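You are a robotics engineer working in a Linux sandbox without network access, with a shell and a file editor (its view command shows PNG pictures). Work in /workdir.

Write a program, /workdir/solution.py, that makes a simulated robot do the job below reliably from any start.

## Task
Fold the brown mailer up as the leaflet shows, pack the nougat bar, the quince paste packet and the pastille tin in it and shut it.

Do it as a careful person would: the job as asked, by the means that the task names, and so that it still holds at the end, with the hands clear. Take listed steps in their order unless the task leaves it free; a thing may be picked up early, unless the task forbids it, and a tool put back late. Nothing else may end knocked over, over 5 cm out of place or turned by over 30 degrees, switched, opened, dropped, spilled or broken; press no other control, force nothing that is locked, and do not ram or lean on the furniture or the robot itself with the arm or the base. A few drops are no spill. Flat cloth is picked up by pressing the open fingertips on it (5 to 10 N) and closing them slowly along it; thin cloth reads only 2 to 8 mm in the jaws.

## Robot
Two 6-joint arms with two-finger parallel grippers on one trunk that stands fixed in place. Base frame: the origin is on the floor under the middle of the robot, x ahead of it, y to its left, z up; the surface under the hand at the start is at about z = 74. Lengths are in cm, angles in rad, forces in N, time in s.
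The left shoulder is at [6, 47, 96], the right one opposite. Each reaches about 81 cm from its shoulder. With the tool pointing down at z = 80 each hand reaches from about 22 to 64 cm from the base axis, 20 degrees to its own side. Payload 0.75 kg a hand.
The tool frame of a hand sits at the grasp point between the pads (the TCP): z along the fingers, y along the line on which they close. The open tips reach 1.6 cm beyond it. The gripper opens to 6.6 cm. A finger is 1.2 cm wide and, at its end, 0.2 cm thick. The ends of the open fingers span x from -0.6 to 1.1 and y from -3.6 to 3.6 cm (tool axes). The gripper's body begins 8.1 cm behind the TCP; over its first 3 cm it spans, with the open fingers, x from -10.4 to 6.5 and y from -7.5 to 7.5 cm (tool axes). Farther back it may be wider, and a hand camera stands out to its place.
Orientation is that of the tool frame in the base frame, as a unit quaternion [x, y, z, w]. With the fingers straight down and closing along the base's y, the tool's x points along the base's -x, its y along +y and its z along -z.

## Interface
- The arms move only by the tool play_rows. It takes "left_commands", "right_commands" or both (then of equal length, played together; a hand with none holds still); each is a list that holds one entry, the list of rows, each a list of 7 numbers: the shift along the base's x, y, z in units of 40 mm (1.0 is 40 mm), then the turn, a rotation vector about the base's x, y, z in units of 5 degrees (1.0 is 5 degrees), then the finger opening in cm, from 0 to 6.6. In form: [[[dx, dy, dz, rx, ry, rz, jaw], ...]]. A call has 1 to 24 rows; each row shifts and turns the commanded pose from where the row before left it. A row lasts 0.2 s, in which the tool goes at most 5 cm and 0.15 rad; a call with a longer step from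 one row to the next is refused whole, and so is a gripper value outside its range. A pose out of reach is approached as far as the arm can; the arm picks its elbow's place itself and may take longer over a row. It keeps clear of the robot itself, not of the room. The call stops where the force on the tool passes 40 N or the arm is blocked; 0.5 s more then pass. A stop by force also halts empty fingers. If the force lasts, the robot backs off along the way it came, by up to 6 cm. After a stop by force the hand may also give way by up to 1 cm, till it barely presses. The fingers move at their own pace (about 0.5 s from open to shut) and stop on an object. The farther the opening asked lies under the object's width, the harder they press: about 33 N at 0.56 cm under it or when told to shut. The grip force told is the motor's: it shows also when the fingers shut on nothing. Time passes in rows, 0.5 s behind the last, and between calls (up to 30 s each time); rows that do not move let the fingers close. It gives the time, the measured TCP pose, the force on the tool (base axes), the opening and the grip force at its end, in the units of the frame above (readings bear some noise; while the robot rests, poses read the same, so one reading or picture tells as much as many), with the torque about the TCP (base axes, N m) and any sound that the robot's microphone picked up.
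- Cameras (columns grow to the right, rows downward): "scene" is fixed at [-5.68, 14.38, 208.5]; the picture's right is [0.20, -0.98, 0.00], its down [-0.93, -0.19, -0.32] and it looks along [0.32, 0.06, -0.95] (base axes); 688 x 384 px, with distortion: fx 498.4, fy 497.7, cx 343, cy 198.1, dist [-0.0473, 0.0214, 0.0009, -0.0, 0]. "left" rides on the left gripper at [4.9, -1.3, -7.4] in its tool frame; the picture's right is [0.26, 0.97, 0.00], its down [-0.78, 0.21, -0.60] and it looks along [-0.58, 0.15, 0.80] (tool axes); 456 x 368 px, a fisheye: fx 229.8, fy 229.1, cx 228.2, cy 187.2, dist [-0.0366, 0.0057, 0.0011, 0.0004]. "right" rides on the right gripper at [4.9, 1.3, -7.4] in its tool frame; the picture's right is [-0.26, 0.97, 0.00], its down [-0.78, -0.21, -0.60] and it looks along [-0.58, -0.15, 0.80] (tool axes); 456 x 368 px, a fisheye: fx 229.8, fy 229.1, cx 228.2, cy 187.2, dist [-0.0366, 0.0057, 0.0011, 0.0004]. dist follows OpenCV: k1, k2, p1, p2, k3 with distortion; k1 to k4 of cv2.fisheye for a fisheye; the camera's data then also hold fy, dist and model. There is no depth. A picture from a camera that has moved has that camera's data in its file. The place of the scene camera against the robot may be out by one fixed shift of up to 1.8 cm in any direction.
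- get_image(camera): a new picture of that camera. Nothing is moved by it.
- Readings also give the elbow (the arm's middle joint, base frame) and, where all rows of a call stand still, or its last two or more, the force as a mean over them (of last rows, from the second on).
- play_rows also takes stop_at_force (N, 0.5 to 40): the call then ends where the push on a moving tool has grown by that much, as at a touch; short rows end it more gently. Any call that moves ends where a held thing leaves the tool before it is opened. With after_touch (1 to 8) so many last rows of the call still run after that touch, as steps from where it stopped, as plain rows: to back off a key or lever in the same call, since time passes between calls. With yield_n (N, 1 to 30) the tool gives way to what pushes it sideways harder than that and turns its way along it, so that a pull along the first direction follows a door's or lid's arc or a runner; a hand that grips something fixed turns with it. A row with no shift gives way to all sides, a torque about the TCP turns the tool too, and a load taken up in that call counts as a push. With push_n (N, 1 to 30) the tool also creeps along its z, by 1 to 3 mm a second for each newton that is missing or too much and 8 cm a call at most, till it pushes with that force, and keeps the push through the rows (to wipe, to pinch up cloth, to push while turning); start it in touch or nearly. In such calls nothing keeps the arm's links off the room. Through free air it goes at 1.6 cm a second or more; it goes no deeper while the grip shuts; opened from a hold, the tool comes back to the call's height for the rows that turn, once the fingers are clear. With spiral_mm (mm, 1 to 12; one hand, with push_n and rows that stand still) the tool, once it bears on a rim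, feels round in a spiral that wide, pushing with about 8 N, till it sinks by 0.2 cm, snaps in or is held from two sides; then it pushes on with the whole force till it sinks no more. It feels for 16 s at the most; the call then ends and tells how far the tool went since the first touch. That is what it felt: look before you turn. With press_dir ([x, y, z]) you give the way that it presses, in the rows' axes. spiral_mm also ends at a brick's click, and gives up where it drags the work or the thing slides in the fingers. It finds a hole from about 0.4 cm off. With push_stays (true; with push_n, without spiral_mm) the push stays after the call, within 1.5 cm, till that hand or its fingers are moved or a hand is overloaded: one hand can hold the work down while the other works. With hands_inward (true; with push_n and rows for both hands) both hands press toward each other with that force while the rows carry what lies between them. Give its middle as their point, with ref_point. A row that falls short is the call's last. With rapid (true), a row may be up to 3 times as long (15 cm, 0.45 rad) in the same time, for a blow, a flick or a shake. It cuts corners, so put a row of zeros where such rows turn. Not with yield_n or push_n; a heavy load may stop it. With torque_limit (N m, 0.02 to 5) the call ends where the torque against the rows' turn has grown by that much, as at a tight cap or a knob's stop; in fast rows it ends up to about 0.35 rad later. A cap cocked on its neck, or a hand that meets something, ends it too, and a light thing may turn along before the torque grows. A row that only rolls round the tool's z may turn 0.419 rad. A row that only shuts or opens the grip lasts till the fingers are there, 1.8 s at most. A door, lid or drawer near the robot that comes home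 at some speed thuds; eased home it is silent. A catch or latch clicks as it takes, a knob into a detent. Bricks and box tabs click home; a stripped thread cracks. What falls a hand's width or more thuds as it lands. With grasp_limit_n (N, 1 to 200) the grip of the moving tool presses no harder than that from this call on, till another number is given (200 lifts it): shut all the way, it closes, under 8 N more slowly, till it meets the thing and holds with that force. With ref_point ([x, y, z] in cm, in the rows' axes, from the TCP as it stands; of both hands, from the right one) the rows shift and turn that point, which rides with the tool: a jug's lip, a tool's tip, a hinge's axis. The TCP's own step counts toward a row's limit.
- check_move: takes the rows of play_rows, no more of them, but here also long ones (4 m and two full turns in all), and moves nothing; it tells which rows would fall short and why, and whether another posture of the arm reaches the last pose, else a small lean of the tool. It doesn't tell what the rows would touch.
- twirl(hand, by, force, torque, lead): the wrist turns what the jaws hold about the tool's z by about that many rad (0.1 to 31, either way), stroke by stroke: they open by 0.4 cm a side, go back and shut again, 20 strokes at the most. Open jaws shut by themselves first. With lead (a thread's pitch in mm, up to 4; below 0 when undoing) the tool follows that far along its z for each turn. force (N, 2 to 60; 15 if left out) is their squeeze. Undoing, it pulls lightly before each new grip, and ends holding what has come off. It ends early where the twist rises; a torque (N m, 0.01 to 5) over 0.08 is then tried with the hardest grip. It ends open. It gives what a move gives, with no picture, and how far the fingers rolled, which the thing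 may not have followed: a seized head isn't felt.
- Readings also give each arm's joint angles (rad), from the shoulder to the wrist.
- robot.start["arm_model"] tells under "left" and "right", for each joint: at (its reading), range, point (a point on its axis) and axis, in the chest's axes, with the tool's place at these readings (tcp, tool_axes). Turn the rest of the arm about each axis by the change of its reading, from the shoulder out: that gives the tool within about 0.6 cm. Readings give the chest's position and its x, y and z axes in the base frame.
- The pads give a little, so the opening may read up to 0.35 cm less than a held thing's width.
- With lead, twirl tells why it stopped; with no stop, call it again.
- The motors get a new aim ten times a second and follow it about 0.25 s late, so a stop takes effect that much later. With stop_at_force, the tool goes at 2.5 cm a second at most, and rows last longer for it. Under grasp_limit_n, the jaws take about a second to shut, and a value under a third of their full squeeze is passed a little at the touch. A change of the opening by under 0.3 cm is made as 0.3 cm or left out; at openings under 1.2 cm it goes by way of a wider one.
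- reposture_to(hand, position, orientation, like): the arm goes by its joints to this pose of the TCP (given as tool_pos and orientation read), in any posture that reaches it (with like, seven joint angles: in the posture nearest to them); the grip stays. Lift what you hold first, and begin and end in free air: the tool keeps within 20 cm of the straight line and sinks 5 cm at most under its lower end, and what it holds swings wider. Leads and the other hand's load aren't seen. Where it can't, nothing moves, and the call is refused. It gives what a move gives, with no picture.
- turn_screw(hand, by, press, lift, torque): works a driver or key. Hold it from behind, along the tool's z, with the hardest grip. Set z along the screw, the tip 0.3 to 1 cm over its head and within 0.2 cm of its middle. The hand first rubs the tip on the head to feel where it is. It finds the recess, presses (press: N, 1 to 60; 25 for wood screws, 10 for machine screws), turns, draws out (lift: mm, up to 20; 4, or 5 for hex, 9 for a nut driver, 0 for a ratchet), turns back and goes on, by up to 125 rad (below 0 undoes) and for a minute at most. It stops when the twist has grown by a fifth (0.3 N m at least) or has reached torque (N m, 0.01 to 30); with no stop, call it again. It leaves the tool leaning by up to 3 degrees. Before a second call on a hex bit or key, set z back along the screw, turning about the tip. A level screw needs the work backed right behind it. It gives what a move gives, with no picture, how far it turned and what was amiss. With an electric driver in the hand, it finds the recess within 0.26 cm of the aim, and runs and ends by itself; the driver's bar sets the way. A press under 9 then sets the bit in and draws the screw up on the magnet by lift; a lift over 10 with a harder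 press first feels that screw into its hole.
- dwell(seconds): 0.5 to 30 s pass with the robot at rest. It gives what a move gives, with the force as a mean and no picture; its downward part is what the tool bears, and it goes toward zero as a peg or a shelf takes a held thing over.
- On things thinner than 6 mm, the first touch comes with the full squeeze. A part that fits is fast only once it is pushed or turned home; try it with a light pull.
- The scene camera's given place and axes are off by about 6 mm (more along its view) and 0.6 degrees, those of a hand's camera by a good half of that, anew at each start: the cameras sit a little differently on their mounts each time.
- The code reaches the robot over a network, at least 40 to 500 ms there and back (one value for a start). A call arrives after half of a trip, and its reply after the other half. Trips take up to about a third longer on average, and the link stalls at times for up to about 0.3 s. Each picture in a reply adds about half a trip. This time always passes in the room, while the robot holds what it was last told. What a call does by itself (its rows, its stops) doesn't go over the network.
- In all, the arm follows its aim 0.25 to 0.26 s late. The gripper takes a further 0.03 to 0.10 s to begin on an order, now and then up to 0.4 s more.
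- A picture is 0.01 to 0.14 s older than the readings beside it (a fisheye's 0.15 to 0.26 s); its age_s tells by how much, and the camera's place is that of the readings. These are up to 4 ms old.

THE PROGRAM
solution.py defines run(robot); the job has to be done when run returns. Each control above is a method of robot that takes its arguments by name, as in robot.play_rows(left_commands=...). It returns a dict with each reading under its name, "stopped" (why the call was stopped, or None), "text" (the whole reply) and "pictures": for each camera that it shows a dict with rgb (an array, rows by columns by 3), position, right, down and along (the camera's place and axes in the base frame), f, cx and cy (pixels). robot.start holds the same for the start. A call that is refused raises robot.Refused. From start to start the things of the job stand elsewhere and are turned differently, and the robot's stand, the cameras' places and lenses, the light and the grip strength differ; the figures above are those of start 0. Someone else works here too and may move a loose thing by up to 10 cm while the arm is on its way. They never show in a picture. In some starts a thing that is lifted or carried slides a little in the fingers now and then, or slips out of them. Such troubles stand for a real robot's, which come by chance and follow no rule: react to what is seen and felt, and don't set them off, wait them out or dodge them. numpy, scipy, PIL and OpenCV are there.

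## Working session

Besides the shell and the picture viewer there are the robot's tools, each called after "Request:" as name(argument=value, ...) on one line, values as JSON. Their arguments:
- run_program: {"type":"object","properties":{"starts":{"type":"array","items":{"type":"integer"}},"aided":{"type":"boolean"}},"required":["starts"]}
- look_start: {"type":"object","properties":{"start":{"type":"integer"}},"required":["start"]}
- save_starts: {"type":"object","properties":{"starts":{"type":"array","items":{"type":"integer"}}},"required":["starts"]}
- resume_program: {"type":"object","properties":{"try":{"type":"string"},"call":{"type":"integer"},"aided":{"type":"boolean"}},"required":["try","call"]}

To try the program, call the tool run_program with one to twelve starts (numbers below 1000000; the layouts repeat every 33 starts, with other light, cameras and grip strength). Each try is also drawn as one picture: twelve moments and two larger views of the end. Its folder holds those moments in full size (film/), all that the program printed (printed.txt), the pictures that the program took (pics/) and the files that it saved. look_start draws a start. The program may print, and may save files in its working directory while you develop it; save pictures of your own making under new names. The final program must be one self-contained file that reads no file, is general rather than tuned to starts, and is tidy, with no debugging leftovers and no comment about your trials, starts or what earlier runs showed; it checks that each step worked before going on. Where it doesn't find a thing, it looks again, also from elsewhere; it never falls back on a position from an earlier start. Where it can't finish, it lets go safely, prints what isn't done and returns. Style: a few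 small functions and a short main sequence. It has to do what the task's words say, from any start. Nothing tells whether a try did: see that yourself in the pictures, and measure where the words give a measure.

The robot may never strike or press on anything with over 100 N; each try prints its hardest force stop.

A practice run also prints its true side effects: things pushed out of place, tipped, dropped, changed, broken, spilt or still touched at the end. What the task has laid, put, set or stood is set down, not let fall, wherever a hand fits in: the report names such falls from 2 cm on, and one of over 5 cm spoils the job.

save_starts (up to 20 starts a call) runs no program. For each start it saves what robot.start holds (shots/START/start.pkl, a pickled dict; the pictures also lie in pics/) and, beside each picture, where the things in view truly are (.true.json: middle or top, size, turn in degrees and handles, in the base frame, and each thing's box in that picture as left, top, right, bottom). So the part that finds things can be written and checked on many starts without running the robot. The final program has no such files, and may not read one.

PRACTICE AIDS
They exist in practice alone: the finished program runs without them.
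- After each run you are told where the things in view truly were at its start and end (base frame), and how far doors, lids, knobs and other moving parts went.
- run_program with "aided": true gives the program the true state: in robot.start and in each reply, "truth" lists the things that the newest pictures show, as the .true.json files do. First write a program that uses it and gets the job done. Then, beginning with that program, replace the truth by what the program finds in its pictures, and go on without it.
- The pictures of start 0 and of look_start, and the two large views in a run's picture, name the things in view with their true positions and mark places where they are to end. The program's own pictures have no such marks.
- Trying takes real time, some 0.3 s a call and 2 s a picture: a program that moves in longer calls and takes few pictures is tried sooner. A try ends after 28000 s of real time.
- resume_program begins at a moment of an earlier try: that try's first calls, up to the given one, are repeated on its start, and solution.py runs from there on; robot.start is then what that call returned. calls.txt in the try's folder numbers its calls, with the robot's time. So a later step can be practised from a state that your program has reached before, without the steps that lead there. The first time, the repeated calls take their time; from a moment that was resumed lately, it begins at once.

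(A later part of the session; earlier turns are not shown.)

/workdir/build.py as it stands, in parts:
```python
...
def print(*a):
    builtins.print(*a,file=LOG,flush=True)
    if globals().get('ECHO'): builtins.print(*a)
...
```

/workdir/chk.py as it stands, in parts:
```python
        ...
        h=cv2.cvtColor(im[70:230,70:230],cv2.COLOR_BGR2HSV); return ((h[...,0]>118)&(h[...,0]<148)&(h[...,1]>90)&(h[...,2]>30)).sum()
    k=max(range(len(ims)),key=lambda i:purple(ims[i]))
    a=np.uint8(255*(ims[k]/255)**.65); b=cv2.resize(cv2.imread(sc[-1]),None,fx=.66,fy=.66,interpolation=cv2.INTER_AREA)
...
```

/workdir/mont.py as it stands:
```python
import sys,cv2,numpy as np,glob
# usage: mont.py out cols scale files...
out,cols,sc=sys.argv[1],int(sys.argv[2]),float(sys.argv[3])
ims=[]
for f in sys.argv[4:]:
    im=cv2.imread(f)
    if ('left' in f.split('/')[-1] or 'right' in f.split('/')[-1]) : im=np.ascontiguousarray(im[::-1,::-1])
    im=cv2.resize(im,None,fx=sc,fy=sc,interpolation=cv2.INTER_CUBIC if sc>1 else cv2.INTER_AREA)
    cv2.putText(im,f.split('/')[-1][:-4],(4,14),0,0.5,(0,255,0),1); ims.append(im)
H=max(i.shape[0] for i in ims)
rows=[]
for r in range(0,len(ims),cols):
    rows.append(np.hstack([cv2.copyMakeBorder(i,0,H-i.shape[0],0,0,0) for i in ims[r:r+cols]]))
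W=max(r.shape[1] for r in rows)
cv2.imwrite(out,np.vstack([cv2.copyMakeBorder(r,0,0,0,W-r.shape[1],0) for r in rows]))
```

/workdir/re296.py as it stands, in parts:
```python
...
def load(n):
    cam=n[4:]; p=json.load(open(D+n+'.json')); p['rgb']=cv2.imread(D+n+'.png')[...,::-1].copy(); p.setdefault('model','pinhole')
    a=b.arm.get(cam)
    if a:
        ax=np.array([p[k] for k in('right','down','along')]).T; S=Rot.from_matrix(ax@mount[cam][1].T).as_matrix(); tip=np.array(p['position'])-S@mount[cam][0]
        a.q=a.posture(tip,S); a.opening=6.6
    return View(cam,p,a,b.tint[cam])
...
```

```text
truly, parts that move: brown mailer right back ear turns from 90 (shut) to 0 (open) degrees: 0 at the start, -3.5 to 160.4 on the way, 89.5 at the end; brown mailer right outer wall turns from 90 (shut) to 0 (open) degrees: -0 at the start, -0 to 93.9 on the way, 89.6 at the end; brown mailer back wall turns from 90 (shut) to 0 (open) degrees: -0 at the start, -0 to 136.4 on the way, 91.2 at the end; brown mailer right wall top turns from 90 (shut) to 0 (open) degrees: 0 at the start, -0.1 to 98.1 on the way, 93.2 at the end; brown mailer right lid wing turns from 90 (shut) to 0 (open) degrees: 0 at the start, -2 to 172 on the way, 103.3 at the end; brown mailer right inner wall turns from 90 (shut) to 0 (open) degrees: 0 at the start, 0 to 106.6 on the way, 86.2 at the end; brown mailer lid turns from 90 (shut) to 0 (open) degrees: -0 at the start, -82.5 to 91.3 on the way, 91.2 at the end; brown mailer right front ear turns from 90 (shut) to 0 (open) degrees: -0 at the start, -37.9 to 172 on the way, 89.5 at the end
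the quince paste packet has slid in the fingers
the quince paste packet has slid in the fingers
the quince paste packet has slid in the fingers
the quince paste packet has slid in the fingers
The mailer is folded, packed and shut.

start 303: the program ran to its end; ended at 1124 s after 573 calls; force stops 0; side effects: none; picture: runs/057_start303/film.png
truly, at the start (base frame, cm): brown mailer middle [34.0, 12.4, 74.1], turned -94.0 degrees; nougat bar middle [26.1, 46.5, 74.8], turned 12.0 degrees; brown mailer inside top [34.4, 12.4, 74.3], turned -94.0 degrees; quince paste packet middle [24.4, -17.4, 74.8], turned -137.0 degrees; pastille tin middle [40.6, 44.3, 74.8], turned 46.0 degrees; brown mailer right front ear middle [24.5, 1.5, 74.1], turned to -0.0 degrees (shut 90.0, open 0.0); brown mailer right outer wall middle [33.2, -0.1, 74.1], turned to -0.0 degrees (shut 90.0, open 0.0); brown mailer right wall top middle [33.0, -3.7, 74.1], turned to 0.0 degrees (shut 90.0, open 0.0); brown mailer right inner wall middle [32.7, -7.2, 74.1], turned to 0.0 degrees (shut 90.0, open 0.0); brown mailer front wall middle [25.1, 13.0, 74.1], turned to 0.0 degrees (shut 90.0, open 0.0); brown mailer right back ear middle [42.0, 0.4, 74.1], turned to 0.0 degrees (shut 90.0, open 0.0); brown mailer back wall middle [42.9, 11.9, 74.1], turned to -0.0 degrees (shut 90.0, open 0.0); brown mailer left inner wall middle [35.3, 32.1, 74.1], turned to 0.0 degrees (shut 90.0, open 0.0); brown mailer left front ear middle [26.0, 24.5, 74.1], turned to -0.0 degrees (shut 90.0, open 0.0); brown mailer right lid wing middle [51.0, 0.7, 74.1], turned to 0.0 degrees (shut 90.0, open 0.0); brown mailer left outer wall middle [34.8, 25.0, 74.1], turned to -0.0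 degrees (shut 90.0, open 0.0)
truly, at the end (base frame, cm): brown mailer middle [33.7, -1.5, 74.1], turned -94.0 degrees; brown mailer right wall top middle [33.0, -10.5, 80.6], turned to 93.1 degrees (shut 90.0, open 0.0); brown mailer left wall top middle [34.3, 7.5, 80.6], turned to 93.0 degrees (shut 90.0, open 0.0); brown mailer right outer wall middle [33.0, -10.9, 77.4], turned to 89.6 degrees (shut 90.0, open 0.0); brown mailer right inner wall middle [33.1, -10.2, 77.4], turned to 86.2 degrees (shut 90.0, open 0.0); brown mailer right lid wing middle [33.2, -9.2, 78.1], turned to 103.3 degrees (shut 90.0, open 0.0); brown mailer left outer wall middle [34.3, 7.8, 77.4], turned to 89.6 degrees (shut 90.0, open 0.0); brown mailer left inner wall middle [34.3, 7.1, 77.4], turned to 86.4 degrees (shut 90.0, open 0.0); brown mailer left lid wing middle [34.3, 6.1, 78.1], turned to 103.1 degrees (shut 90.0, open 0.0); brown mailer lid middle [33.7, -1.5, 80.4], turned to 91.3 degrees (shut 90.0, open 0.0); brown mailer front wall middle [28.0, -1.1, 77.4], turned to 89.2 degrees (shut 90.0, open 0.0); brown mailer tuck flap middle [28.3, -1.2, 77.3], turned to 88.4 degrees (shut 90.0, open 0.0); brown mailer back wall middle [39.2, -1.9, 77.4], turned to 91.2 degrees (shut 90.0, open 0.0); leaflet middle [69.3, 43.2, 87.3], turned -90.0 degrees
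truly, parts that move: brown mailer right front ear turns from 90 (shut) to 0 (open) degrees: -0 at the start, -38.5 to 166.8 on the way, 89.5 at the end; brown mailer right outer wall turns from 90 (shut) to 0 (open) degrees: -0 at the start, -0 to 91.2 on the way, 89.6 at the end; brown mailer right wall top turns from 90 (shut) to 0 (open) degrees: 0 at the start, -0.1 to 98.1 on the way, 93.1 at the end; brown mailer right inner wall turns from 90 (shut) to 0 (open) degrees: 0 at the start, 0 to 112.4 on the way, 86.2 at the end; brown mailer front wall turns from 90 (shut) to 0 (open) degrees: 0 at the start, 0 to 149.5 on the way, 89.2 at the end; brown mailer right back ear turns from 90 (shut) to 0 (open) degrees: 0 at the start, -8.7 to 169.4 on the way, 89.5 at the end; brown mailer back wall turns from 90 (shut) to 0 (open) degrees: -0 at the start, -0 to 139.2 on the way, 91.2 at the end; brown mailer left inner wall turns from 90 (shut) to 0 (open) degrees: 0 at the start, 0 to 111.6 on the way, 86.4 at the end
crease a wing: not far enough
the nougat bar has slid in the fingers
the quince paste packet has slid in the fingers
The mailer is folded, packed and shut.

start 305: the program ran to its end; ended at 1056 s after 498 calls; force stops 1, the hardest at 40 N; side effects: none; picture: runs/057_start305/film.png
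truly, at the start (base frame, cm): brown mailer middle [25.5, 13.0, 74.1], turned -78.0 degrees; nougat bar middle [27.1, 49.9, 74.8], turned 117.0 degrees; brown mailer inside top [25.9, 13.1, 74.3], turned -78.0 degrees; quince paste packet middle [44.4, -8.5, 74.8], turned 132.0 degrees; pastille tin middle [35.3, 42.8, 74.8], turned -88.0 degrees; brown mailer right outer wall middle [28.0, 0.6, 74.1], turned to -0.0 degrees (shut 90.0, open 0.0); brown mailer right wall top middle [28.7, -2.9, 74.1], turned to 0.0 degrees (shut 90.0, open 0.0); brown mailer right back ear middle [36.4, 3.5, 74.1], turned to 0.0 degrees (shut 90.0, open 0.0); brown mailer right front ear middle [19.2, -0.1, 74.1], turned to -0.0 degrees (shut 90.0, open 0.0); brown mailer right inner wall middle [29.4, -6.3, 74.1], turned to 0.0 degrees (shut 90.0, open 0.0); brown mailer back wall middle [34.2, 14.8, 74.1], turned to -0.0 degrees (shut 90.0, open 0.0); brown mailer front wall middle [16.8, 11.2, 74.1], turned to 0.0 degrees (shut 90.0, open 0.0); brown mailer right lid wing middle [44.9, 6.2, 74.1], turned to 0.0 degrees (shut 90.0, open 0.0); brown mailer lid middle [42.8, 16.5, 74.1], turned to -0.0 degrees (shut 90.0, open 0.0); brown mailer left outer wall middle [22.9, 25.3, 74.1], turned to -0.0 degrees (shut 90.0, open 0.0); brown mailer left back ear middle [31.7, 26.0, 74.1], turned to 0.0 degrees (shut 90.0, open 0.0)
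truly, at the end (base frame, cm): brown mailer middle [34.9, -0.7, 74.1], turned -94.0 degrees; brown mailer right wall top middle [34.4, -9.7, 80.6], turned to 93.4 degrees (shut 90.0, open 0.0); brown mailer left wall top middle [35.5, 8.3, 80.6], turned to 93.7 degrees (shut 90.0, open 0.0); brown mailer right outer wall middle [34.3, -10.1, 77.4], turned to 89.6 degrees (shut 90.0, open 0.0); brown mailer right inner wall middle [34.4, -9.4, 77.4], turned to 86.0 degrees (shut 90.0, open 0.0); brown mailer left outer wall middle [35.5, 8.6, 77.4], turned to 89.6 degrees (shut 90.0, open 0.0); brown mailer right lid wing middle [34.6, -8.4, 78.1], turned to 103.3 degrees (shut 90.0, open 0.0); brown mailer left inner wall middle [35.4, 7.9, 77.4], turned to 85.7 degrees (shut 90.0, open 0.0); brown mailer left lid wing middle [35.5, 6.9, 78.1], turned to 103.1 degrees (shut 90.0, open 0.0); brown mailer lid middle [34.9, -0.7, 80.4], turned to 91.2 degrees (shut 90.0, open 0.0); brown mailer front wall middle [29.2, -0.4, 77.4], turned to 89.2 degrees (shut 90.0, open 0.0); brown mailer tuck flap middle [29.5, -0.4, 77.3], turned to 88.4 degrees (shut 90.0, open 0.0); brown mailer back wall middle [40.5, -1.1, 77.4], turned to 91.2 degrees (shut 90.0, open 0.0); leaflet middle [66.5, 45.2, 87.3], turned -88.0 degrees
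truly, parts that move: brown mailer right outer wall turns from 90 (shut) to 0 (open) degrees: -0 at the start, -0.2 to 93.5 on the way, 89.6 at the end; brown mailer right wall top turns from 90 (shut) to 0 (open) degrees: 0 at the start, -1.1 to 98.2 on the way, 93.4 at the end; brown mailer right back ear turns from 90 (shut) to 0 (open) degrees: 0 at the start, -4.4 to 171.9 on the way, 89.5 at the end; brown mailer right front ear turns from 90 (shut) to 0 (open) degrees: -0 at the start, -37.5 to 172 on the way, 89.5 at the end; brown mailer right inner wall turns from 90 (shut) to 0 (open) degrees: 0 at the start, 0 to 103.9 on the way, 86 at the end; brown mailer back wall turns from 90 (shut) to 0 (open) degrees: -0 at the start, -0 to 137 on the way, 91.2 at the end; brown mailer front wall turns from 90 (shut) to 0 (open) degrees: 0 at the start, 0 to 149.3 on the way, 89.2 at the end; brown mailer right lid wing turns from 90 (shut) to 0 (open) degrees: 0 at the start, -3.3 to 172 on the way, 103.3 at the end
crease the right flap: not far enough
fold the right ears: not far enough
The mailer is folded, packed and shut.

start 306: the program ran to its end; ended at 1153 s after 502 calls; force stops 1, the hardest at 40 N; side effects: none; picture: runs/057_start306/film.png
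truly, at the start (base frame, cm): brown mailer middle [24.7, 17.3, 74.1], turned -89.0 degrees; nougat bar middle [44.5, 47.6, 74.8], turned 109.0 degrees; brown mailer inside top [25.1, 17.3, 74.3], turned -89.0 degrees; quince paste packet middle [46.2, -20.4, 74.8], turned -150.0 degrees; pastille tin middle [49.4, 35.3, 74.8], turned 175.0 degrees; brown mailer left inner wall middle [24.4, 37.0, 74.1], turned to 0.0 degrees (shut 90.0, open 0.0); brown mailer left wall top middle [24.5, 33.5, 74.1], turned to 0.0 degrees (shut 90.0, open 0.0); brown mailer right wall top middle [24.9, 1.2, 74.1], turned to 0.0 degrees (shut 90.0, open 0.0); brown mailer right inner wall middle [24.9, -2.4, 74.1], turned to 0.0 degrees (shut 90.0, open 0.0); brown mailer right outer wall middle [24.8, 4.7, 74.1], turned to -0.0 degrees (shut 90.0, open 0.0); brown mailer right back ear middle [33.6, 5.9, 74.1], turned to 0.0 degrees (shut 90.0, open 0.0); brown mailer left outer wall middle [24.5, 29.9, 74.1], turned to -0.0 degrees (shut 90.0, open 0.0); brown mailer left back ear middle [33.3, 28.9, 74.1], turned to 0.0 degrees (shut 90.0, open 0.0); brown mailer right front ear middle [16.0, 5.7, 74.1], turned to -0.0 degrees (shut 90.0, open 0.0); brown mailer right lid wing middle [42.4, 6.9, 74.1], turned to 0.0 degrees (shut 90.0, open 0.0); brown mailer left lid wing middle [42.2, 28.2, 74.1], turned to 0.0 degrees (shut 90.0, open 0.0)
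truly, at the end (base frame, cm): brown mailer right wall top middle [33.3, -10.2, 80.6], turned to 93.2 degrees (shut 90.0, open 0.0); brown mailer left wall top middle [35.1, 7.8, 80.6], turned to 93.4 degrees (shut 90.0, open 0.0); brown mailer right outer wall middle [33.3, -10.5, 77.4], turned to 89.6 degrees (shut 90.0, open 0.0); brown mailer right inner wall middle [33.4, -9.8, 77.4], turned to 86.2 degrees (shut 90.0, open 0.0); brown mailer left outer wall middle [35.2, 8.1, 77.4], turned to 89.6 degrees (shut 90.0, open 0.0); brown mailer right lid wing middle [33.6, -8.8, 78.1], turned to 103.3 degrees (shut 90.0, open 0.0); brown mailer left inner wall middle [35.1, 7.4, 77.4], turned to 86.0 degrees (shut 90.0, open 0.0); brown mailer left lid wing middle [35.1, 6.4, 78.1], turned to 103.1 degrees (shut 90.0, open 0.0); brown mailer lid middle [34.3, -1.2, 80.4], turned to 91.2 degrees (shut 90.0, open 0.0); brown mailer front wall middle [28.6, -0.6, 77.4], turned to 89.2 degrees (shut 90.0, open 0.0); brown mailer tuck flap middle [28.9, -0.6, 77.3], turned to 88.4 degrees (shut 90.0, open 0.0); leaflet middle [66.9, 43.6, 87.3], turned -94.0 degrees
truly, parts that move: brown mailer left inner wall turns from 90 (shut) to 0 (open) degrees: 0 at the start, 0 to 101.6 on the way, 86 at the end; brown mailer left wall top turns from 90 (shut) to 0 (open) degrees: 0 at the start, -0.1 to 98.1 on the way, 93.4 at the end; brown mailer right wall top turns from 90 (shut) to 0 (open) degrees: 0 at the start, -0.2 to 98.1 on the way, 93.2 at the end; brown mailer right inner wall turns from 90 (shut) to 0 (open) degrees: 0 at the start, 0 to 102.3 on the way, 86.2 at the end; brown mailer right outer wall turns from 90 (shut) to 0 (open) degrees: -0 at the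 start, -0.3 to 94.3 on the way, 89.6 at the end; brown mailer right back ear turns from 90 (shut) to 0 (open) degrees: 0 at the start, -3.2 to 172 on the way, 89.5 at the end; brown mailer left outer wall turns from 90 (shut) to 0 (open) degrees: -0 at the start, -0.1 to 90.4 on the way, 89.6 at the end; brown mailer left back ear turns from 90 (shut) to 0 (open) degrees: 0 at the start, -1.2 to 162.4 on the way, 89.5 at the end
crease the front wall: not far enough
fold the right ears: not far enough
The mailer is folded, packed and shut.

start 310: the program ran to its end; ended at 905 s after 447 calls; force stops 0; side effects: none; picture: runs/057_start310/film.png
truly, at the start (base frame, cm): brown mailer middle [28.9, 10.9, 74.1], turned -103.0 degrees; nougat bar middle [47.5, 36.9, 74.8], turned 97.0 degrees; brown mailer inside top [29.3, 10.8, 74.3], turned -103.0 degrees; quince paste packet middle [34.2, -18.3, 74.8], turned 140.0 degrees; pastille tin middle [27.9, 53.3, 74.8], turned 154.0 degrees; brown mailer right outer wall middle [26.1, -1.3, 74.1], turned to -0.0 degrees (shut 90.0, open 0.0); brown mailer right back ear middle [34.8, -2.3, 74.1], turned to 0.0 degrees (shut 90.0, open 0.0); brown mailer right wall top middle [25.2, -4.8, 74.1], turned to 0.0 degrees (shut 90.0, open 0.0); brown mailer right front ear middle [17.8, 1.8, 74.1], turned to -0.0 degrees (shut 90.0, open 0.0); brown mailer back wall middle [37.6, 8.9, 74.1], turned to -0.0 degrees (shut 90.0, open 0.0); brown mailer right inner wall middle [24.4, -8.2, 74.1], turned to 0.0 degrees (shut 90.0, open 0.0); brown mailer front wall middle [20.3, 13.0, 74.1], turned to 0.0 degrees (shut 90.0, open 0.0); brown mailer right lid wing middle [43.7, -3.4, 74.1],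 turned to 0.0 degrees (shut 90.0, open 0.0); brown mailer lid middle [46.1, 6.9, 74.1], turned to -0.0 degrees (shut 90.0, open 0.0); brown mailer left outer wall middle [31.8, 23.2, 74.1], turned to -0.0 degrees (shut 90.0, open 0.0); brown mailer left back ear middle [40.1, 20.1, 74.1], turned to 0.0 degrees (shut 90.0, open 0.0)
truly, at the end (base frame, cm): brown mailer right wall top middle [32.6, -10.0, 80.6], turned to 93.3 degrees (shut 90.0, open 0.0); brown mailer left wall top middle [33.9, 8.0, 80.6], turned to 93.2 degrees (shut 90.0, open 0.0); brown mailer right outer wall middle [32.6, -10.3, 77.4], turned to 89.6 degrees (shut 90.0, open 0.0); brown mailer left outer wall middle [33.9, 8.3, 77.4], turned to 89.6 degrees (shut 90.0, open 0.0); brown mailer right inner wall middle [32.6, -9.6, 77.4], turned to 86.1 degrees (shut 90.0, open 0.0); brown mailer right lid wing middle [32.8, -8.6, 78.1], turned to 103.2 degrees (shut 90.0, open 0.0); brown mailer left inner wall middle [33.9, 7.6, 77.4], turned to 86.2 degrees (shut 90.0, open 0.0); brown mailer left lid wing middle [33.9, 6.6, 78.1], turned to 103.1 degrees (shut 90.0, open 0.0); brown mailer lid middle [33.3, -1.0, 80.4], turned to 91.3 degrees (shut 90.0, open 0.0); brown mailer tuck flap middle [27.9, -0.6, 77.3], turned to 88.4 degrees (shut 90.0, open 0.0); brown mailer front wall middle [27.6, -0.6, 77.4], turned to 89.2 degrees (shut 90.0, open 0.0); brown mailer back wall middle [38.8, -1.4, 77.4], turned to 91.2 degrees (shut 90.0, open 0.0); leaflet middle [68.4, 44.4, 87.3], turned -88.0 degrees
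truly, parts that move: brown mailer right outer wall turns from 90 (shut) to 0 (open) degrees: -0 at the start, -0 to 92.2 on the way, 89.6 at the end; brown mailer right back ear turns from 90 (shut) to 0 (open) degrees: 0 at the start, -4 to 168.7 on the way, 89.5 at the end; brown mailer right wall top turns from 90 (shut) to 0 (open) degrees: 0 at the start, -0.2 to 98.1 on the way, 93.3 at the end; brown mailer right front ear turns from 90 (shut) to 0 (open) degrees: -0 at the start, -32.3 to 172 on the way, 89.5 at the end; brown mailer back wall turns from 90 (shut) to 0 (open) degrees: -0 at the start, -0 to 136.7 on the way, 91.2 at the end; brown mailer right inner wall turns from 90 (shut) to 0 (open) degrees: 0 at the start, 0 to 99.4 on the way, 86.1 at the end; brown mailer front wall turns from 90 (shut) to 0 (open) degrees: 0 at the start, 0 to 148.1 on the way, 89.2 at the end; brown mailer right lid wing turns from 90 (shut) to 0 (open) degrees: 0 at the start, -4 to 172 on the way, 103.2 at the end
The mailer is folded, packed and shut.

start 312: the program ran to its end; ended at 884 s after 477 calls; force stops 1, the hardest at 40 N; side effects: none; picture: runs/057_start312/film.png
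truly, at the start (base frame, cm): brown mailer middle [24.4, 22.3, 74.1], turned -77.0 degrees; nougat bar middle [31.3, 44.1, 74.8], turned -113.0 degrees; brown mailer inside top [24.8, 22.3, 74.3], turned -77.0 degrees; quince paste packet middle [24.7, -19.1, 74.8], turned -62.0 degrees; pastille tin middle [45.0, 39.9, 74.8], turned -48.0 degrees; brown mailer right inner wall middle [28.8, 3.0, 74.1], turned to 0.0 degrees (shut 90.0, open 0.0); brown mailer right wall top middle [28.0, 6.5, 74.1], turned to 0.0 degrees (shut 90.0, open 0.0); brown mailer right outer wall middle [27.2, 10.0, 74.1], turned to -0.0 degrees (shut 90.0, open 0.0); brown mailer right front ear middle [18.4, 9.1, 74.1], turned to -0.0 degrees (shut 90.0, open 0.0); brown mailer right back ear middle [35.5, 13.0, 74.1], turned to 0.0 degrees (shut 90.0, open 0.0); brown mailer left back ear middle [30.4, 35.4, 74.1], turned to 0.0 degrees (shut 90.0, open 0.0); brown mailer left lid wing middle [39.2, 36.5, 74.1], turned to 0.0 degrees (shut 90.0, open 0.0); brown mailer left inner wall middle [20.0, 41.5, 74.1], turned to 0.0 degrees (shut 90.0, open 0.0); brown mailer left wall top middle [20.8, 38.0, 74.1], turned to 0.0 degrees (shut 90.0, open 0.0); brown mailer left outer wall middle [21.6, 34.5, 74.1], turned to -0.0 degrees (shut 90.0, open 0.0); brown mailer right lid wing middle [44.0, 15.9, 74.1], turned to 0.0 degrees (shut 90.0, open 0.0)
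truly, at the end (base frame, cm): brown mailer right wall top middle [33.2, -10.7, 80.6], turned to 93.2 degrees (shut 90.0, open 0.0); brown mailer left wall top middle [35.0, 7.3, 80.6], turned to 92.9 degrees (shut 90.0, open 0.0); brown mailer right outer wall middle [33.2, -11.0, 77.4], turned to 89.6 degrees (shut 90.0, open 0.0); brown mailer left outer wall middle [35.1, 7.6, 77.4], turned to 89.6 degrees (shut 90.0, open 0.0); brown mailer right inner wall middle [33.3, -10.3, 77.4], turned to 86.2 degrees (shut 90.0, open 0.0); brown mailer right lid wing middle [33.5, -9.3, 78.1], turned to 103.3 degrees (shut 90.0, open 0.0); brown mailer left inner wall middle [35.0, 6.9, 77.4], turned to 86.4 degrees (shut 90.0, open 0.0); brown mailer left lid wing middle [35.0, 5.9, 78.1], turned to 103.1 degrees (shut 90.0, open 0.0); brown mailer lid middle [34.2, -1.7, 80.4], turned to 91.2 degrees (shut 90.0, open 0.0); brown mailer front wall middle [28.5, -1.1, 77.4], turned to 89.2 degrees (shut 90.0, open 0.0); brown mailer tuck flap middle [28.8, -1.2, 77.3], turned to 88.4 degrees (shut 90.0, open 0.0); brown mailer back wall middle [39.7, -2.3, 77.4], turned to 91.2 degrees (shut 90.0, open 0.0); leaflet middle [67.0, 45.9, 87.3], turned -96.0 degrees
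truly, parts that move: brown mailer right inner wall turns from 90 (shut) to 0 (open) degrees: 0 at the start, 0 to 100 on the way, 86.2 at the end; brown mailer right wall top turns from 90 (shut) to 0 (open) degrees: 0 at the start, -0.1 to 98.1 on the way, 93.2 at the end; brown mailer right outer wall turns from 90 (shut) to 0 (open) degrees: -0 at the start, -0 to 92.1 on the way, 89.6 at the end; brown mailer right front ear turns from 90 (shut) to 0 (open) degrees: -0 at the start, -39.9 to 172 on the way, 89.5 at the end; brown mailer right back ear turns from 90 (shut) to 0 (open) degrees: 0 at the start, -1.6 to 169 on the way, 89.5 at the end; brown mailer left back ear turns from 90 (shut) to 0 (open) degrees: 0 at the start, -1.4 to 163.5 on the way, 89.5 at the end; brown mailer left lid wing turns from 90 (shut) to 0 (open) degrees: 0 at the start, 0 to 172 on the way, 103.1 at the end; brown mailer left inner wall turns from 90 (shut) to 0 (open) degrees: 0 at the start, 0 to 109.9 on the way, 86.4 at the end
the quince paste packet is not in the fingers
The mailer is folded, packed and shut.

start 316: the program ran to its end; ended at 1119 s after 537 calls; force stops 0; side effects: none; picture: runs/057_start316/film.png
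truly, at the start (base frame, cm): brown mailer middle [27.8, 8.9, 74.1], turned -65.0 degrees; nougat bar middle [40.7, 42.3, 74.8], turned -34.0 degrees; brown mailer inside top [28.2, 9.1, 74.3], turned -65.0 degrees; quince paste packet middle [28.0, -18.0, 74.8], turned 163.0 degrees; pastille tin middle [24.4, 39.8, 74.8], turned -42.0 degrees; brown mailer right outer wall middle [33.1, -2.6, 74.1], turned to -0.0 degrees (shut 90.0, open 0.0); brown mailer right front ear middle [24.7, -5.2, 74.1], turned to -0.0 degrees (shut 90.0, open 0.0); brown mailer right wall top middle [34.6, -5.8, 74.1], turned to 0.0 degrees (shut 90.0, open 0.0); brown mailer front wall middle [19.8, 5.2, 74.1], turned to 0.0 degrees (shut 90.0, open 0.0); brown mailer right back ear middle [40.6, 2.1, 74.1], turned to 0.0 degrees (shut 90.0, open 0.0); brown mailer right inner wall middle [36.0, -9.0, 74.1], turned to 0.0 degrees (shut 90.0, open 0.0); brown mailer back wall middle [35.9, 12.6, 74.1], turned to -0.0 degrees (shut 90.0, open 0.0); brown mailer right lid wing middle [48.3, 6.6, 74.1], turned to 0.0 degrees (shut 90.0, open 0.0); brown mailer left outer wall middle [22.6, 20.3, 74.1], turned to -0.0 degrees (shut 90.0, open 0.0); brown mailer left front ear middle [15.1, 15.7, 74.1], turned to -0.0 degrees (shut 90.0, open 0.0); brown mailer lid middle [43.9, 16.2, 74.1], turned to -0.0 degrees (shut 90.0, open 0.0)
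truly, at the end (base frame, cm): brown mailer right wall top middle [33.6, -10.1, 80.6], turned to 93.4 degrees (shut 90.0, open 0.0); brown mailer left wall top middle [34.9, 7.9, 80.6], turned to 93.1 degrees (shut 90.0, open 0.0); brown mailer right outer wall middle [33.6, -10.4, 77.4], turned to 89.6 degrees (shut 90.0, open 0.0); brown mailer right inner wall middle [33.7, -9.7, 77.4], turned to 86.0 degrees (shut 90.0, open 0.0); brown mailer right lid wing middle [33.8, -8.7, 78.1], turned to 103.3 degrees (shut 90.0, open 0.0); brown mailer left outer wall middle [34.9, 8.2, 77.4], turned to 89.6 degrees (shut 90.0, open 0.0); brown mailer left inner wall middle [34.8, 7.5, 77.4], turned to 86.3 degrees (shut 90.0, open 0.0); brown mailer left lid wing middle [34.9, 6.5, 78.1], turned to 103.1 degrees (shut 90.0, open 0.0); brown mailer lid middle [34.3, -1.1, 80.4], turned to 91.2 degrees (shut 90.0, open 0.0); brown mailer tuck flap middle [28.9, -0.7, 77.3], turned to 88.4 degrees (shut 90.0, open 0.0); brown mailer front wall middle [28.6, -0.7, 77.4], turned to 89.2 degrees (shut 90.0, open 0.0); brown mailer back wall middle [39.8, -1.5, 77.4], turned to 91.2 degrees (shut 90.0, open 0.0); leaflet middle [62.1, 46.2, 87.3], turned -84.0 degrees
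truly, parts that move: brown mailer right outer wall turns from 90 (shut) to 0 (open) degrees: -0 at the start, -0 to 92.6 on the way, 89.6 at the end; brown mailer right front ear turns from 90 (shut) to 0 (open) degrees: -0 at the start, -27.4 to 165.2 on the way, 89.5 at the end; brown mailer right wall top turns from 90 (shut) to 0 (open) degrees: 0 at the start, -0.1 to 97.9 on the way, 93.4 at the end; brown mailer front wall turns from 90 (shut) to 0 (open) degrees: 0 at the start, 0 to 146.3 on the way, 89.2 at the end; brown mailer right back ear turns from 90 (shut) to 0 (open) degrees: 0 at the start, -3 to 169 on the way, 89.5 at the end; brown mailer right inner wall turns from 90 (shut) to 0 (open) degrees: 0 at the start, 0 to 100.4 on the way, 86 at the end; brown mailer back wall turns from 90 (shut) to 0 (open) degrees: -0 at the start, -0.1 to 136.1 on the way, 91.2 at the end; brown mailer right lid wing turns from 90 (shut) to 0 (open) degrees: 0 at the start, -4 to 172 on the way, 103.3 at the end
crease the front wall: not far enough
crease the front wall: not far enough
fold the right ears: not far enough
The mailer is folded, packed and shut.

start 320: the program ran to its end; ended at 992 s after 505 calls; force stops 0; side effects: none; picture: runs/057_start320/film.png
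truly, at the start (base frame, cm): brown mailer middle [23.6, 16.8, 74.1], turned -83.0 degrees; nougat bar middle [28.0, 45.5, 74.8], turned -154.0 degrees; brown mailer inside top [24.0, 16.8, 74.3], turned -83.0 degrees; quince paste packet middle [44.8, -18.0, 74.8], turned 108.0 degrees; pastille tin middle [49.4, 41.5, 74.8], turned -25.0 degrees; brown mailer right wall top middle [25.7, 0.7, 74.1], turned to 0.0 degrees (shut 90.0, open 0.0); brown mailer right outer wall middle [25.2, 4.3, 74.1], turned to -0.0 degrees (shut 90.0, open 0.0); brown mailer right inner wall middle [26.1, -2.8, 74.1], turned to 0.0 degrees (shut 90.0, open 0.0); brown mailer right back ear middle [33.8, 6.5, 74.1], turned to 0.0 degrees (shut 90.0, open 0.0); brown mailer right front ear middle [16.4, 4.2, 74.1], turned to -0.0 degrees (shut 90.0, open 0.0); brown mailer right lid wing middle [42.5, 8.5, 74.1], turned to 0.0 degrees (shut 90.0, open 0.0); brown mailer back wall middle [32.4, 17.9, 74.1], turned to -0.0 degrees (shut 90.0, open 0.0); brown mailer left inner wall middle [21.0, 36.3, 74.1], turned to 0.0 degrees (shut 90.0, open 0.0); brown mailer left back ear middle [30.8, 29.3, 74.1], turned to 0.0 degrees (shut 90.0, open 0.0); brown mailer left lid wing middle [39.7, 29.5, 74.1], turned to 0.0 degrees (shut 90.0, open 0.0); brown mailer front wall middle [14.8, 15.6, 74.1], turned to -0.0 degrees (shut 90.0, open 0.0)
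truly, at the end (base frame, cm): brown mailer middle [33.8, -1.0, 74.1], turned -94.0 degrees; brown mailer right wall top middle [33.1, -10.0, 80.6], turned to 93.4 degrees (shut 90.0, open 0.0); brown mailer left wall top middle [34.4, 8.0, 80.6], turned to 93.0 degrees (shut 90.0, open 0.0); brown mailer right outer wall middle [33.1, -10.3, 77.4], turned to 89.6 degrees (shut 90.0, open 0.0); brown mailer left outer wall middle [34.4, 8.3, 77.4], turned to 89.6 degrees (shut 90.0, open 0.0); brown mailer right inner wall middle [33.2, -9.6, 77.4], turned to 86.0 degrees (shut 90.0, open 0.0); brown mailer right lid wing middle [33.3, -8.6, 78.1], turned to 103.2 degrees (shut 90.0, open 0.0); brown mailer left inner wall middle [34.3, 7.6, 77.4], turned to 86.4 degrees (shut 90.0, open 0.0); brown mailer left lid wing middle [34.4, 6.6, 78.1], turned to 103.1 degrees (shut 90.0, open 0.0); brown mailer lid middle [33.8, -1.0, 80.4], turned to 91.2 degrees (shut 90.0, open 0.0); brown mailer tuck flap middle [28.4, -0.6, 77.3], turned to 88.4 degrees (shut 90.0, open 0.0); brown mailer front wall middle [28.1, -0.6, 77.4], turned to 89.2 degrees (shut 90.0, open 0.0); brown mailer back wall middle [39.3, -1.4, 77.4], turned to 91.2 degrees (shut 90.0, open 0.0); leaflet middle [67.2, 45.6, 87.3], turned -89.0 degrees
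truly, parts that move: brown mailer right wall top turns from 90 (shut) to 0 (open) degrees: 0 at the start, -0.1 to 98 on the way, 93.4 at the end; brown mailer right outer wall turns from 90 (shut) to 0 (open) degrees: -0 at the start, -0 to 93.3 on the way, 89.6 at the end; brown mailer right inner wall turns from 90 (shut) to 0 (open) degrees: 0 at the start, 0 to 103.8 on the way, 86 at the end; brown mailer right back ear turns from 90 (shut) to 0 (open) degrees: 0 at the start, -3.4 to 170.3 on the way, 89.5 at the end; brown mailer right front ear turns from 90 (shut) to 0 (open) degrees: -0 at the start, -30.8 to 172 on the way, 89.5 at the end; brown mailer right lid wing turns from 90 (shut) to 0 (open) degrees: 0 at the start, -4.6 to 172 on the way, 103.2 at the end; brown mailer back wall turns from 90 (shut) to 0 (open) degrees: -0 at the start, -0.1 to 136.4 on the way, 91.2 at the end; brown mailer left inner wall turns from 90 (shut) to 0 (open) degrees: 0 at the start, 0 to 101.9 on the way, 86.4 at the end
crease the front wall: not far enough
The mailer is folded, packed and shut.

start 324: the program ran to its end; ended at 1284 s after 601 calls; force stops 0; side effects: none; picture: runs/057_start324/film.png
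truly, at the start (base frame, cm): brown mailer middle [32.0, 11.8, 74.1], turned -77.0 degrees; nougat bar middle [31.1, 56.3, 74.8], turned 132.0 degrees; brown mailer inside top [32.4, 11.9, 74.3], turned -77.0 degrees; quince paste packet middle [35.5, -21.5, 74.8], turned -59.0 degrees; pastille tin middle [42.4, 39.4, 74.8], turned -84.0 degrees; brown mailer right front ear middle [26.1, -1.4, 74.1], turned to -0.0 degrees (shut 90.0, open 0.0); brown mailer right outer wall middle [34.9, -0.5, 74.1], turned to -0.0 degrees (shut 90.0, open 0.0); brown mailer front wall middle [23.4, 9.7, 74.1], turned to 0.0 degrees (shut 90.0, open 0.0); brown mailer right wall top middle [35.7, -4.0, 74.1], turned to 0.0 degrees (shut 90.0, open 0.0); brown mailer right inner wall middle [36.5, -7.4, 74.1], turned to 0.0 degrees (shut 90.0, open 0.0); brown mailer right back ear middle [43.2, 2.6, 74.1], turned to 0.0 degrees (shut 90.0, open 0.0); brown mailer back wall middle [40.7, 13.8, 74.1], turned to -0.0 degrees (shut 90.0, open 0.0); brown mailer left inner wall middle [27.5, 31.0, 74.1], turned to 0.0 degrees (shut 90.0, open 0.0); brown mailer left front ear middle [20.9, 21.0, 74.1], turned to -0.0 degrees (shut 90.0, open 0.0); brown mailer left wall top middle [28.3, 27.5, 74.1], turned to 0.0 degrees (shut 90.0, open 0.0); brown mailer left outer wall middle [29.1, 24.0, 74.1], turned to -0.0 degrees (shut 90.0, open 0.0)
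truly, at the end (base frame, cm): brown mailer right wall top middle [33.3, -10.3, 80.6], turned to 93.4 degrees (shut 90.0, open 0.0); brown mailer left wall top middle [34.6, 7.6, 80.6], turned to 93.1 degrees (shut 90.0, open 0.0); brown mailer right outer wall middle [33.2, -10.7, 77.4], turned to 89.6 degrees (shut 90.0, open 0.0); brown mailer right inner wall middle [33.3, -10.0, 77.4], turned to 85.9 degrees (shut 90.0, open 0.0); brown mailer right lid wing middle [33.5, -9.0, 78.1], turned to 103.3 degrees (shut 90.0, open 0.0); brown mailer left outer wall middle [34.7, 8.0, 77.4], turned to 89.6 degrees (shut 90.0, open 0.0); brown mailer left inner wall middle [34.6, 7.3, 77.4], turned to 86.2 degrees (shut 90.0, open 0.0); brown mailer left lid wing middle [34.6, 6.3, 78.1], turned to 103.1 degrees (shut 90.0, open 0.0); brown mailer lid middle [34.0, -1.4, 80.4], turned to 91.2 degrees (shut 90.0, open 0.0); brown mailer front wall middle [28.3, -0.9, 77.4], turned to 89.2 degrees (shut 90.0, open 0.0); brown mailer tuck flap middle [28.6, -0.9, 77.3], turned to 88.4 degrees (shut 90.0, open 0.0); brown mailer back wall middle [39.5, -1.8, 77.4], turned to 91.2 degrees (shut 90.0, open 0.0)
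truly, parts that move: brown mailer right front ear turns from 90 (shut) to 0 (open) degrees: -0 at the start, -32.3 to 172 on the way, 89.5 at the end; brown mailer right outer wall turns from 90 (shut) to 0 (open) degrees: -0 at the start, -0 to 93.5 on the way, 89.6 at the end; brown mailer front wall turns from 90 (shut) to 0 (open) degrees: 0 at the start, 0 to 148.1 on the way, 89.2 at the end; brown mailer right wall top turns from 90 (shut) to 0 (open) degrees: 0 at the start, -0.3 to 98.1 on the way, 93.4 at the end; brown mailer right inner wall turns from 90 (shut) to 0 (open) degrees: 0 at the start, 0 to 101.9 on the way, 85.9 at the end; brown mailer right back ear turns from 90 (shut) to 0 (open) degrees: 0 at the start, -4.7 to 172 on the way, 89.5 at the end; brown mailer back wall turns from 90 (shut) to 0 (open) degrees: -0 at the start, -0 to 137.2 on the way, 91.2 at the end; brown mailer left inner wall turns from 90 (shut) to 0 (open) degrees: 0 at the start, 0 to 103.5 on the way, 86.2 at the end
the quince paste packet is not in the fingers
the nougat bar is not in the fingers
the quince paste packet has slid in the fingers
the quince paste packet has slid in the fingers
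the quince paste packet has slid in the fingers
the quince paste packet has slid in the fingers
The mailer is folded, packed and shut.

start 326: the program ran to its end; ended at 1086 s after 543 calls; force stops 0; side effects: none; picture: runs/057_start326/film.png
truly, at the start (base frame, cm): brown mailer middle [26.0, 20.1, 74.1], turned -93.0 degrees; nougat bar middle [34.6, 47.3, 74.8], turned 14.0 degrees; brown mailer inside top [26.4, 20.1, 74.3], turned -93.0 degrees; quince paste packet middle [33.5, -14.2, 74.8], turned 14.0 degrees; pastille tin middle [41.6, 39.1, 74.8], turned -162.0 degrees; brown mailer right wall top middle [25.1, 4.0, 74.1], turned to 0.0 degrees (shut 90.0, open 0.0); brown mailer right inner wall middle [24.9, 0.5, 74.1], turned to 0.0 degrees (shut 90.0, open 0.0); brown mailer right outer wall middle [25.3, 7.6, 74.1], turned to -0.0 degrees (shut 90.0, open 0.0); brown mailer right back ear middle [34.1, 8.2, 74.1], turned to 0.0 degrees (shut 90.0, open 0.0); brown mailer right front ear middle [16.6, 9.2, 74.1], turned to -0.0 degrees (shut 90.0, open 0.0); brown mailer right lid wing middle [43.1, 8.5, 74.1], turned to 0.0 degrees (shut 90.0, open 0.0); brown mailer back wall middle [34.9, 19.6, 74.1], turned to -0.0 degrees (shut 90.0, open 0.0); brown mailer left inner wall middle [27.2, 39.8, 74.1], turned to 0.0 degrees (shut 90.0, open 0.0); brown mailer left wall top middle [27.0, 36.3, 74.1], turned to 0.0 degrees (shut 90.0, open 0.0); brown mailer front wall middle [17.2, 20.7, 74.1], turned to 0.0 degrees (shut 90.0, open 0.0); brown mailer lid middle [43.7, 19.1, 74.1], turned to -0.0 degrees (shut 90.0, open 0.0)
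truly, at the end (base frame, cm): brown mailer right wall top middle [33.5, -10.3, 80.6], turned to 93.4 degrees (shut 90.0, open 0.0); brown mailer left wall top middle [34.5, 7.7, 80.6], turned to 93.3 degrees (shut 90.0, open 0.0); brown mailer right outer wall middle [33.5, -10.6, 77.4], turned to 89.6 degrees (shut 90.0, open 0.0); brown mailer left outer wall middle [34.5, 8.0, 77.4], turned to 89.6 degrees (shut 90.0, open 0.0); brown mailer right inner wall middle [33.5, -9.9, 77.4], turned to 85.9 degrees (shut 90.0, open 0.0); brown mailer right lid wing middle [33.7, -8.9, 78.1], turned to 103.3 degrees (shut 90.0, open 0.0); brown mailer left inner wall middle [34.5, 7.3, 77.4], turned to 86.1 degrees (shut 90.0, open 0.0); brown mailer left lid wing middle [34.5, 6.3, 78.1], turned to 103.1 degrees (shut 90.0, open 0.0); brown mailer lid middle [34.0, -1.3, 80.4], turned to 91.2 degrees (shut 90.0, open 0.0); brown mailer front wall middle [28.3, -1.0, 77.4], turned to 89.2 degrees (shut 90.0, open 0.0); brown mailer tuck flap middle [28.6, -1.0, 77.3], turned to 88.4 degrees (shut 90.0, open 0.0); brown mailer back wall middle [39.6, -1.6, 77.4], turned to 91.2 degrees (shut 90.0, open 0.0); leaflet middle [64.5, 46.5, 87.3], turned -85.0 degrees
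truly, parts that move: brown mailer right wall top turns from 90 (shut) to 0 (open) degrees: 0 at the start, -0.2 to 98.2 on the way, 93.4 at the end; brown mailer right inner wall turns from 90 (shut) to 0 (open) degrees: 0 at the start, 0 to 102.3 on the way, 85.9 at the end; brown mailer right outer wall turns from 90 (shut) to 0 (open) degrees: -0 at the start, -0 to 91.9 on the way, 89.6 at the end; brown mailer right back ear turns from 90 (shut) to 0 (open) degrees: 0 at the start, -2 to 164.6 on the way, 89.5 at the end; brown mailer right front ear turns from 90 (shut) to 0 (open) degrees: -0 at the start, -33 to 168.1 on the way, 89.5 at the end; brown mailer right lid wing turns from 90 (shut) to 0 (open) degrees: 0 at the start, -3.9 to 172 on the way, 103.3 at the end; brown mailer back wall turns from 90 (shut) to 0 (open) degrees: -0 at the start, -0 to 135.5 on the way, 91.2 at the end; brown mailer left inner wall turns from 90 (shut) to 0 (open) degrees: 0 at the start, 0 to 95.3 on the way, 86.1 at the end
the quince paste packet is not in the fingers
the quince paste packet has slid in the fingers
the quince paste packet has slid in the fingers
the quince paste packet has slid in the fingers
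The mailer is folded, packed and shut.
```

```bash
cd /workdir; python - <<'E'
import glob,json,numpy as np,cv2
# the check's pictures: scene,left,right and at once a fourth by the holding hand
out=[]
for d in sorted(glob.glob('runs/057_start*')):
    fs=sorted(glob.glob(d+'/pics/*.png')); N={int(f.split('/')[-1][:3]):f for f in fs}
    for n,f in N.items():
        if n>200 and 'scene' in f and all(n+k in N for k in(1,2,3)) and 'left' in N[n+1] and 'right' in N[n+2] and 'scene' not in N[n+3]:
            j=json.load(open(N[n+3][:-4]+'.json')); out.append(N[n+3]); print(N[n+3][9:],np.round(j['position']),np.round(j['along'],2))
open('tmp/loads.txt','w').write('\n'.join(out))
E
sed -i 's/k=max(range(len(ims)),key=lambda i:purple(ims\[i\]))/k=len(ims)-4/' chk.py; python chk.py 057
```

```text
start300/pics/382_left.png [33. 24. 93.] [ 0.13 -0.59 -0.8 ]
start300/pics/413_right.png [ 35. -18.  94.] [-0.18 -0.57 -0.8 ]
start300/pics/446_left.png [33. 25. 92.] [ 0.14 -0.59 -0.8 ]
start302/pics/393_left.png [36. 16. 93.] [-0.21  0.56 -0.8 ]
start302/pics/421_right.png [ 33. -25.  93.] [ 0.17  0.52 -0.84]
start302/pics/448_right.png [ 33. -26.  93.] [ 0.14  0.53 -0.83]
start302/pics/475_right.png [ 33. -25.  93.] [ 0.15  0.53 -0.83]
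start302/pics/502_right.png [ 33. -25.  93.] [ 0.14  0.53 -0.84]
start302/pics/554_left.png [36. 16. 93.] [-0.24  0.57 -0.79]
start303/pics/433_left.png [35. 18. 93.] [-0.2   0.39 -0.9 ]
start303/pics/459_left.png [34. 16. 93.] [-0.19  0.56 -0.81]
start303/pics/487_right.png [ 32. -26.  94.] [ 0.17  0.55 -0.82]
start303/pics/514_right.png [ 32. -26.  93.] [ 0.13  0.55 -0.82]
start303/pics/543_left.png [35. 17. 93.] [-0.23  0.56 -0.8 ]
start305/pics/409_left.png [33. 25. 93.] [ 0.14 -0.56 -0.81]
start305/pics/439_right.png [ 36. -17.  94.] [-0.22 -0.53 -0.82]
start305/pics/466_left.png [33. 25. 93.] [ 0.15 -0.57 -0.81]
start306/pics/414_left.png [33. 26. 94.] [ 0.08 -0.53 -0.84]
start306/pics/444_right.png [ 35. -17.  93.] [-0.22 -0.55 -0.8 ]
start306/pics/471_left.png [32. 26. 94.] [ 0.1  -0.56 -0.83]
start310/pics/355_left.png [35. 16. 93.] [-0.13  0.64 -0.76]
start310/pics/383_right.png [ 32. -26.  94.] [ 0.19  0.5  -0.84]
start310/pics/415_left.png [35. 16. 92.] [-0.16  0.66 -0.74]
start312/pics/391_left.png [35. 16. 92.] [-0.15  0.59 -0.79]
start312/pics/419_right.png [ 32. -26.  94.] [ 0.15  0.51 -0.85]
start312/pics/447_left.png [35. 16. 93.] [-0.14  0.56 -0.81]
start316/pics/450_left.png [35. 16. 93.] [-0.2   0.56 -0.8 ]
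start316/pics/478_right.png [ 32. -25.  94.] [ 0.18  0.52 -0.83]
start316/pics/506_left.png [35. 16. 92.] [-0.22  0.58 -0.79]
start320/pics/418_left.png [35. 16. 93.] [-0.2   0.57 -0.8 ]
start320/pics/446_right.png [ 32. -25.  94.] [ 0.14  0.56 -0.82]
start320/pics/474_left.png [35. 17. 94.] [-0.21  0.53 -0.82]
start324/pics/416_left.png [32. 25. 93.] [ 0.16 -0.55 -0.82]
start324/pics/446_right.png [ 35. -17.  93.] [-0.22 -0.57 -0.79]
start324/pics/472_right.png [ 35. -17.  93.] [-0.2  -0.58 -0.79]
start324/pics/498_right.png [ 35. -17.  93.] [-0.2  -0.58 -0.79]
start324/pics/524_right.png [ 35. -17.  93.] [-0.19 -0.58 -0.79]
start324/pics/574_left.png [33. 24. 93.] [ 0.13 -0.54 -0.83]
start326/pics/362_left.png [33. 25. 92.] [ 0.1 -0.6 -0.8]
start326/pics/412_right.png [ 35. -17.  93.] [-0.15 -0.59 -0.79]
start326/pics/438_right.png [ 35. -17.  93.] [-0.12 -0.6  -0.79]
start326/pics/464_right.png [ 35. -17.  93.] [-0.12 -0.6  -0.79]
start326/pics/514_left.png [33. 25. 93.] [ 0.12 -0.56 -0.82]
start329/pics/420_left.png [32. 25. 93.] [ 0.1  -0.52 -0.85]
start329/pics/450_right.png [ 34. -17.  94.] [-0.23 -0.56 -0.8 ]
start329/pics/477_left.png [32. 26. 94.] [ 0.14 -0.53 -0.84]
```

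View /workdir/chk_a.png

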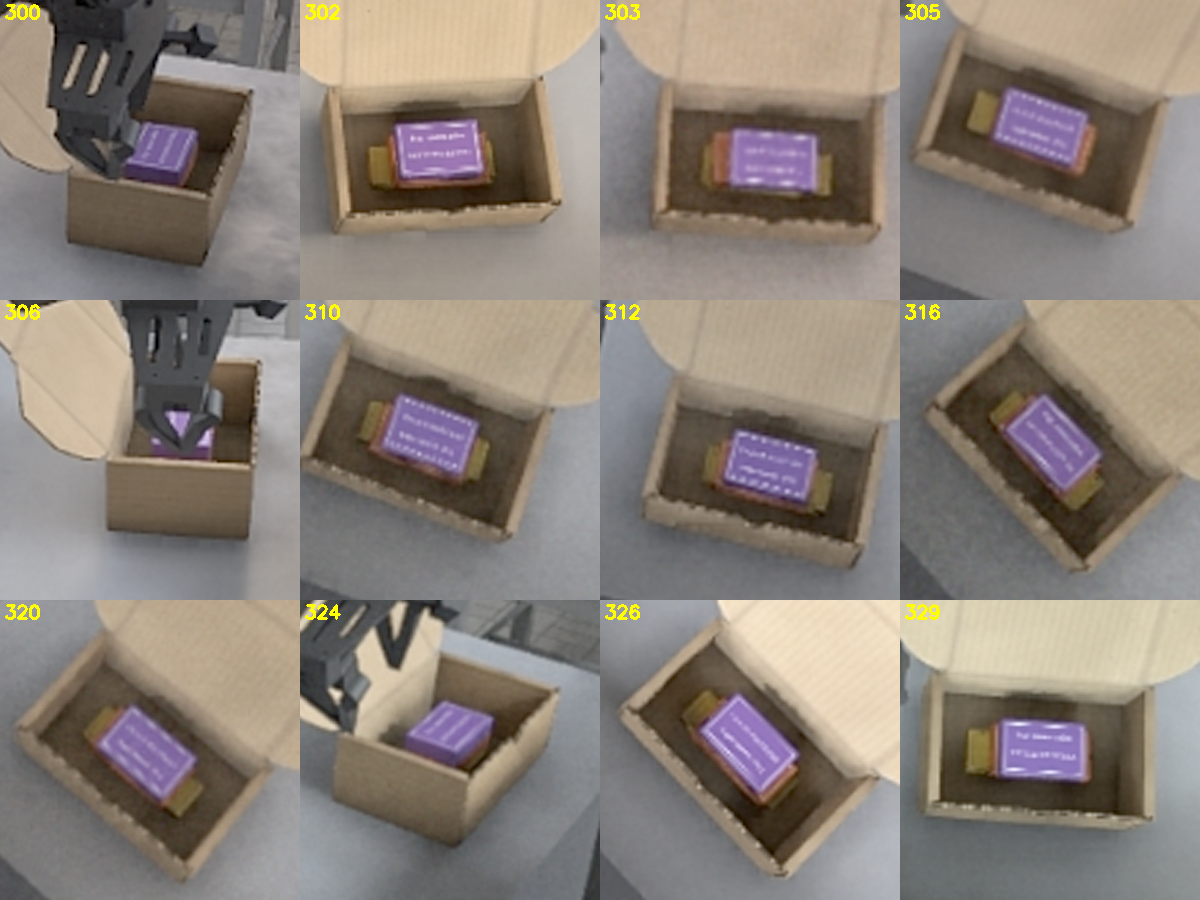

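```bash
cd /workdir; R=runs/057_start; last(){ ls $R$1/pics/*_$2.png | tail -$3 | head -1; }; python mont.py tmp/m.png 4 0.72 ${R}302/pics/421_right.png ${R}302/pics/448_right.png ${R}303/pics/433_left.png ${R}303/pics/487_right.png ${R}324/pics/446_right.png ${R}324/pics/472_right.png ${R}326/pics/412_right.png ${R}329/pics/450_right.png $(last 300 left 5) $(last 306 left 5) $(last 324 left 5) ${R}303/pics/514_right.png
```

```text
(no output)
```

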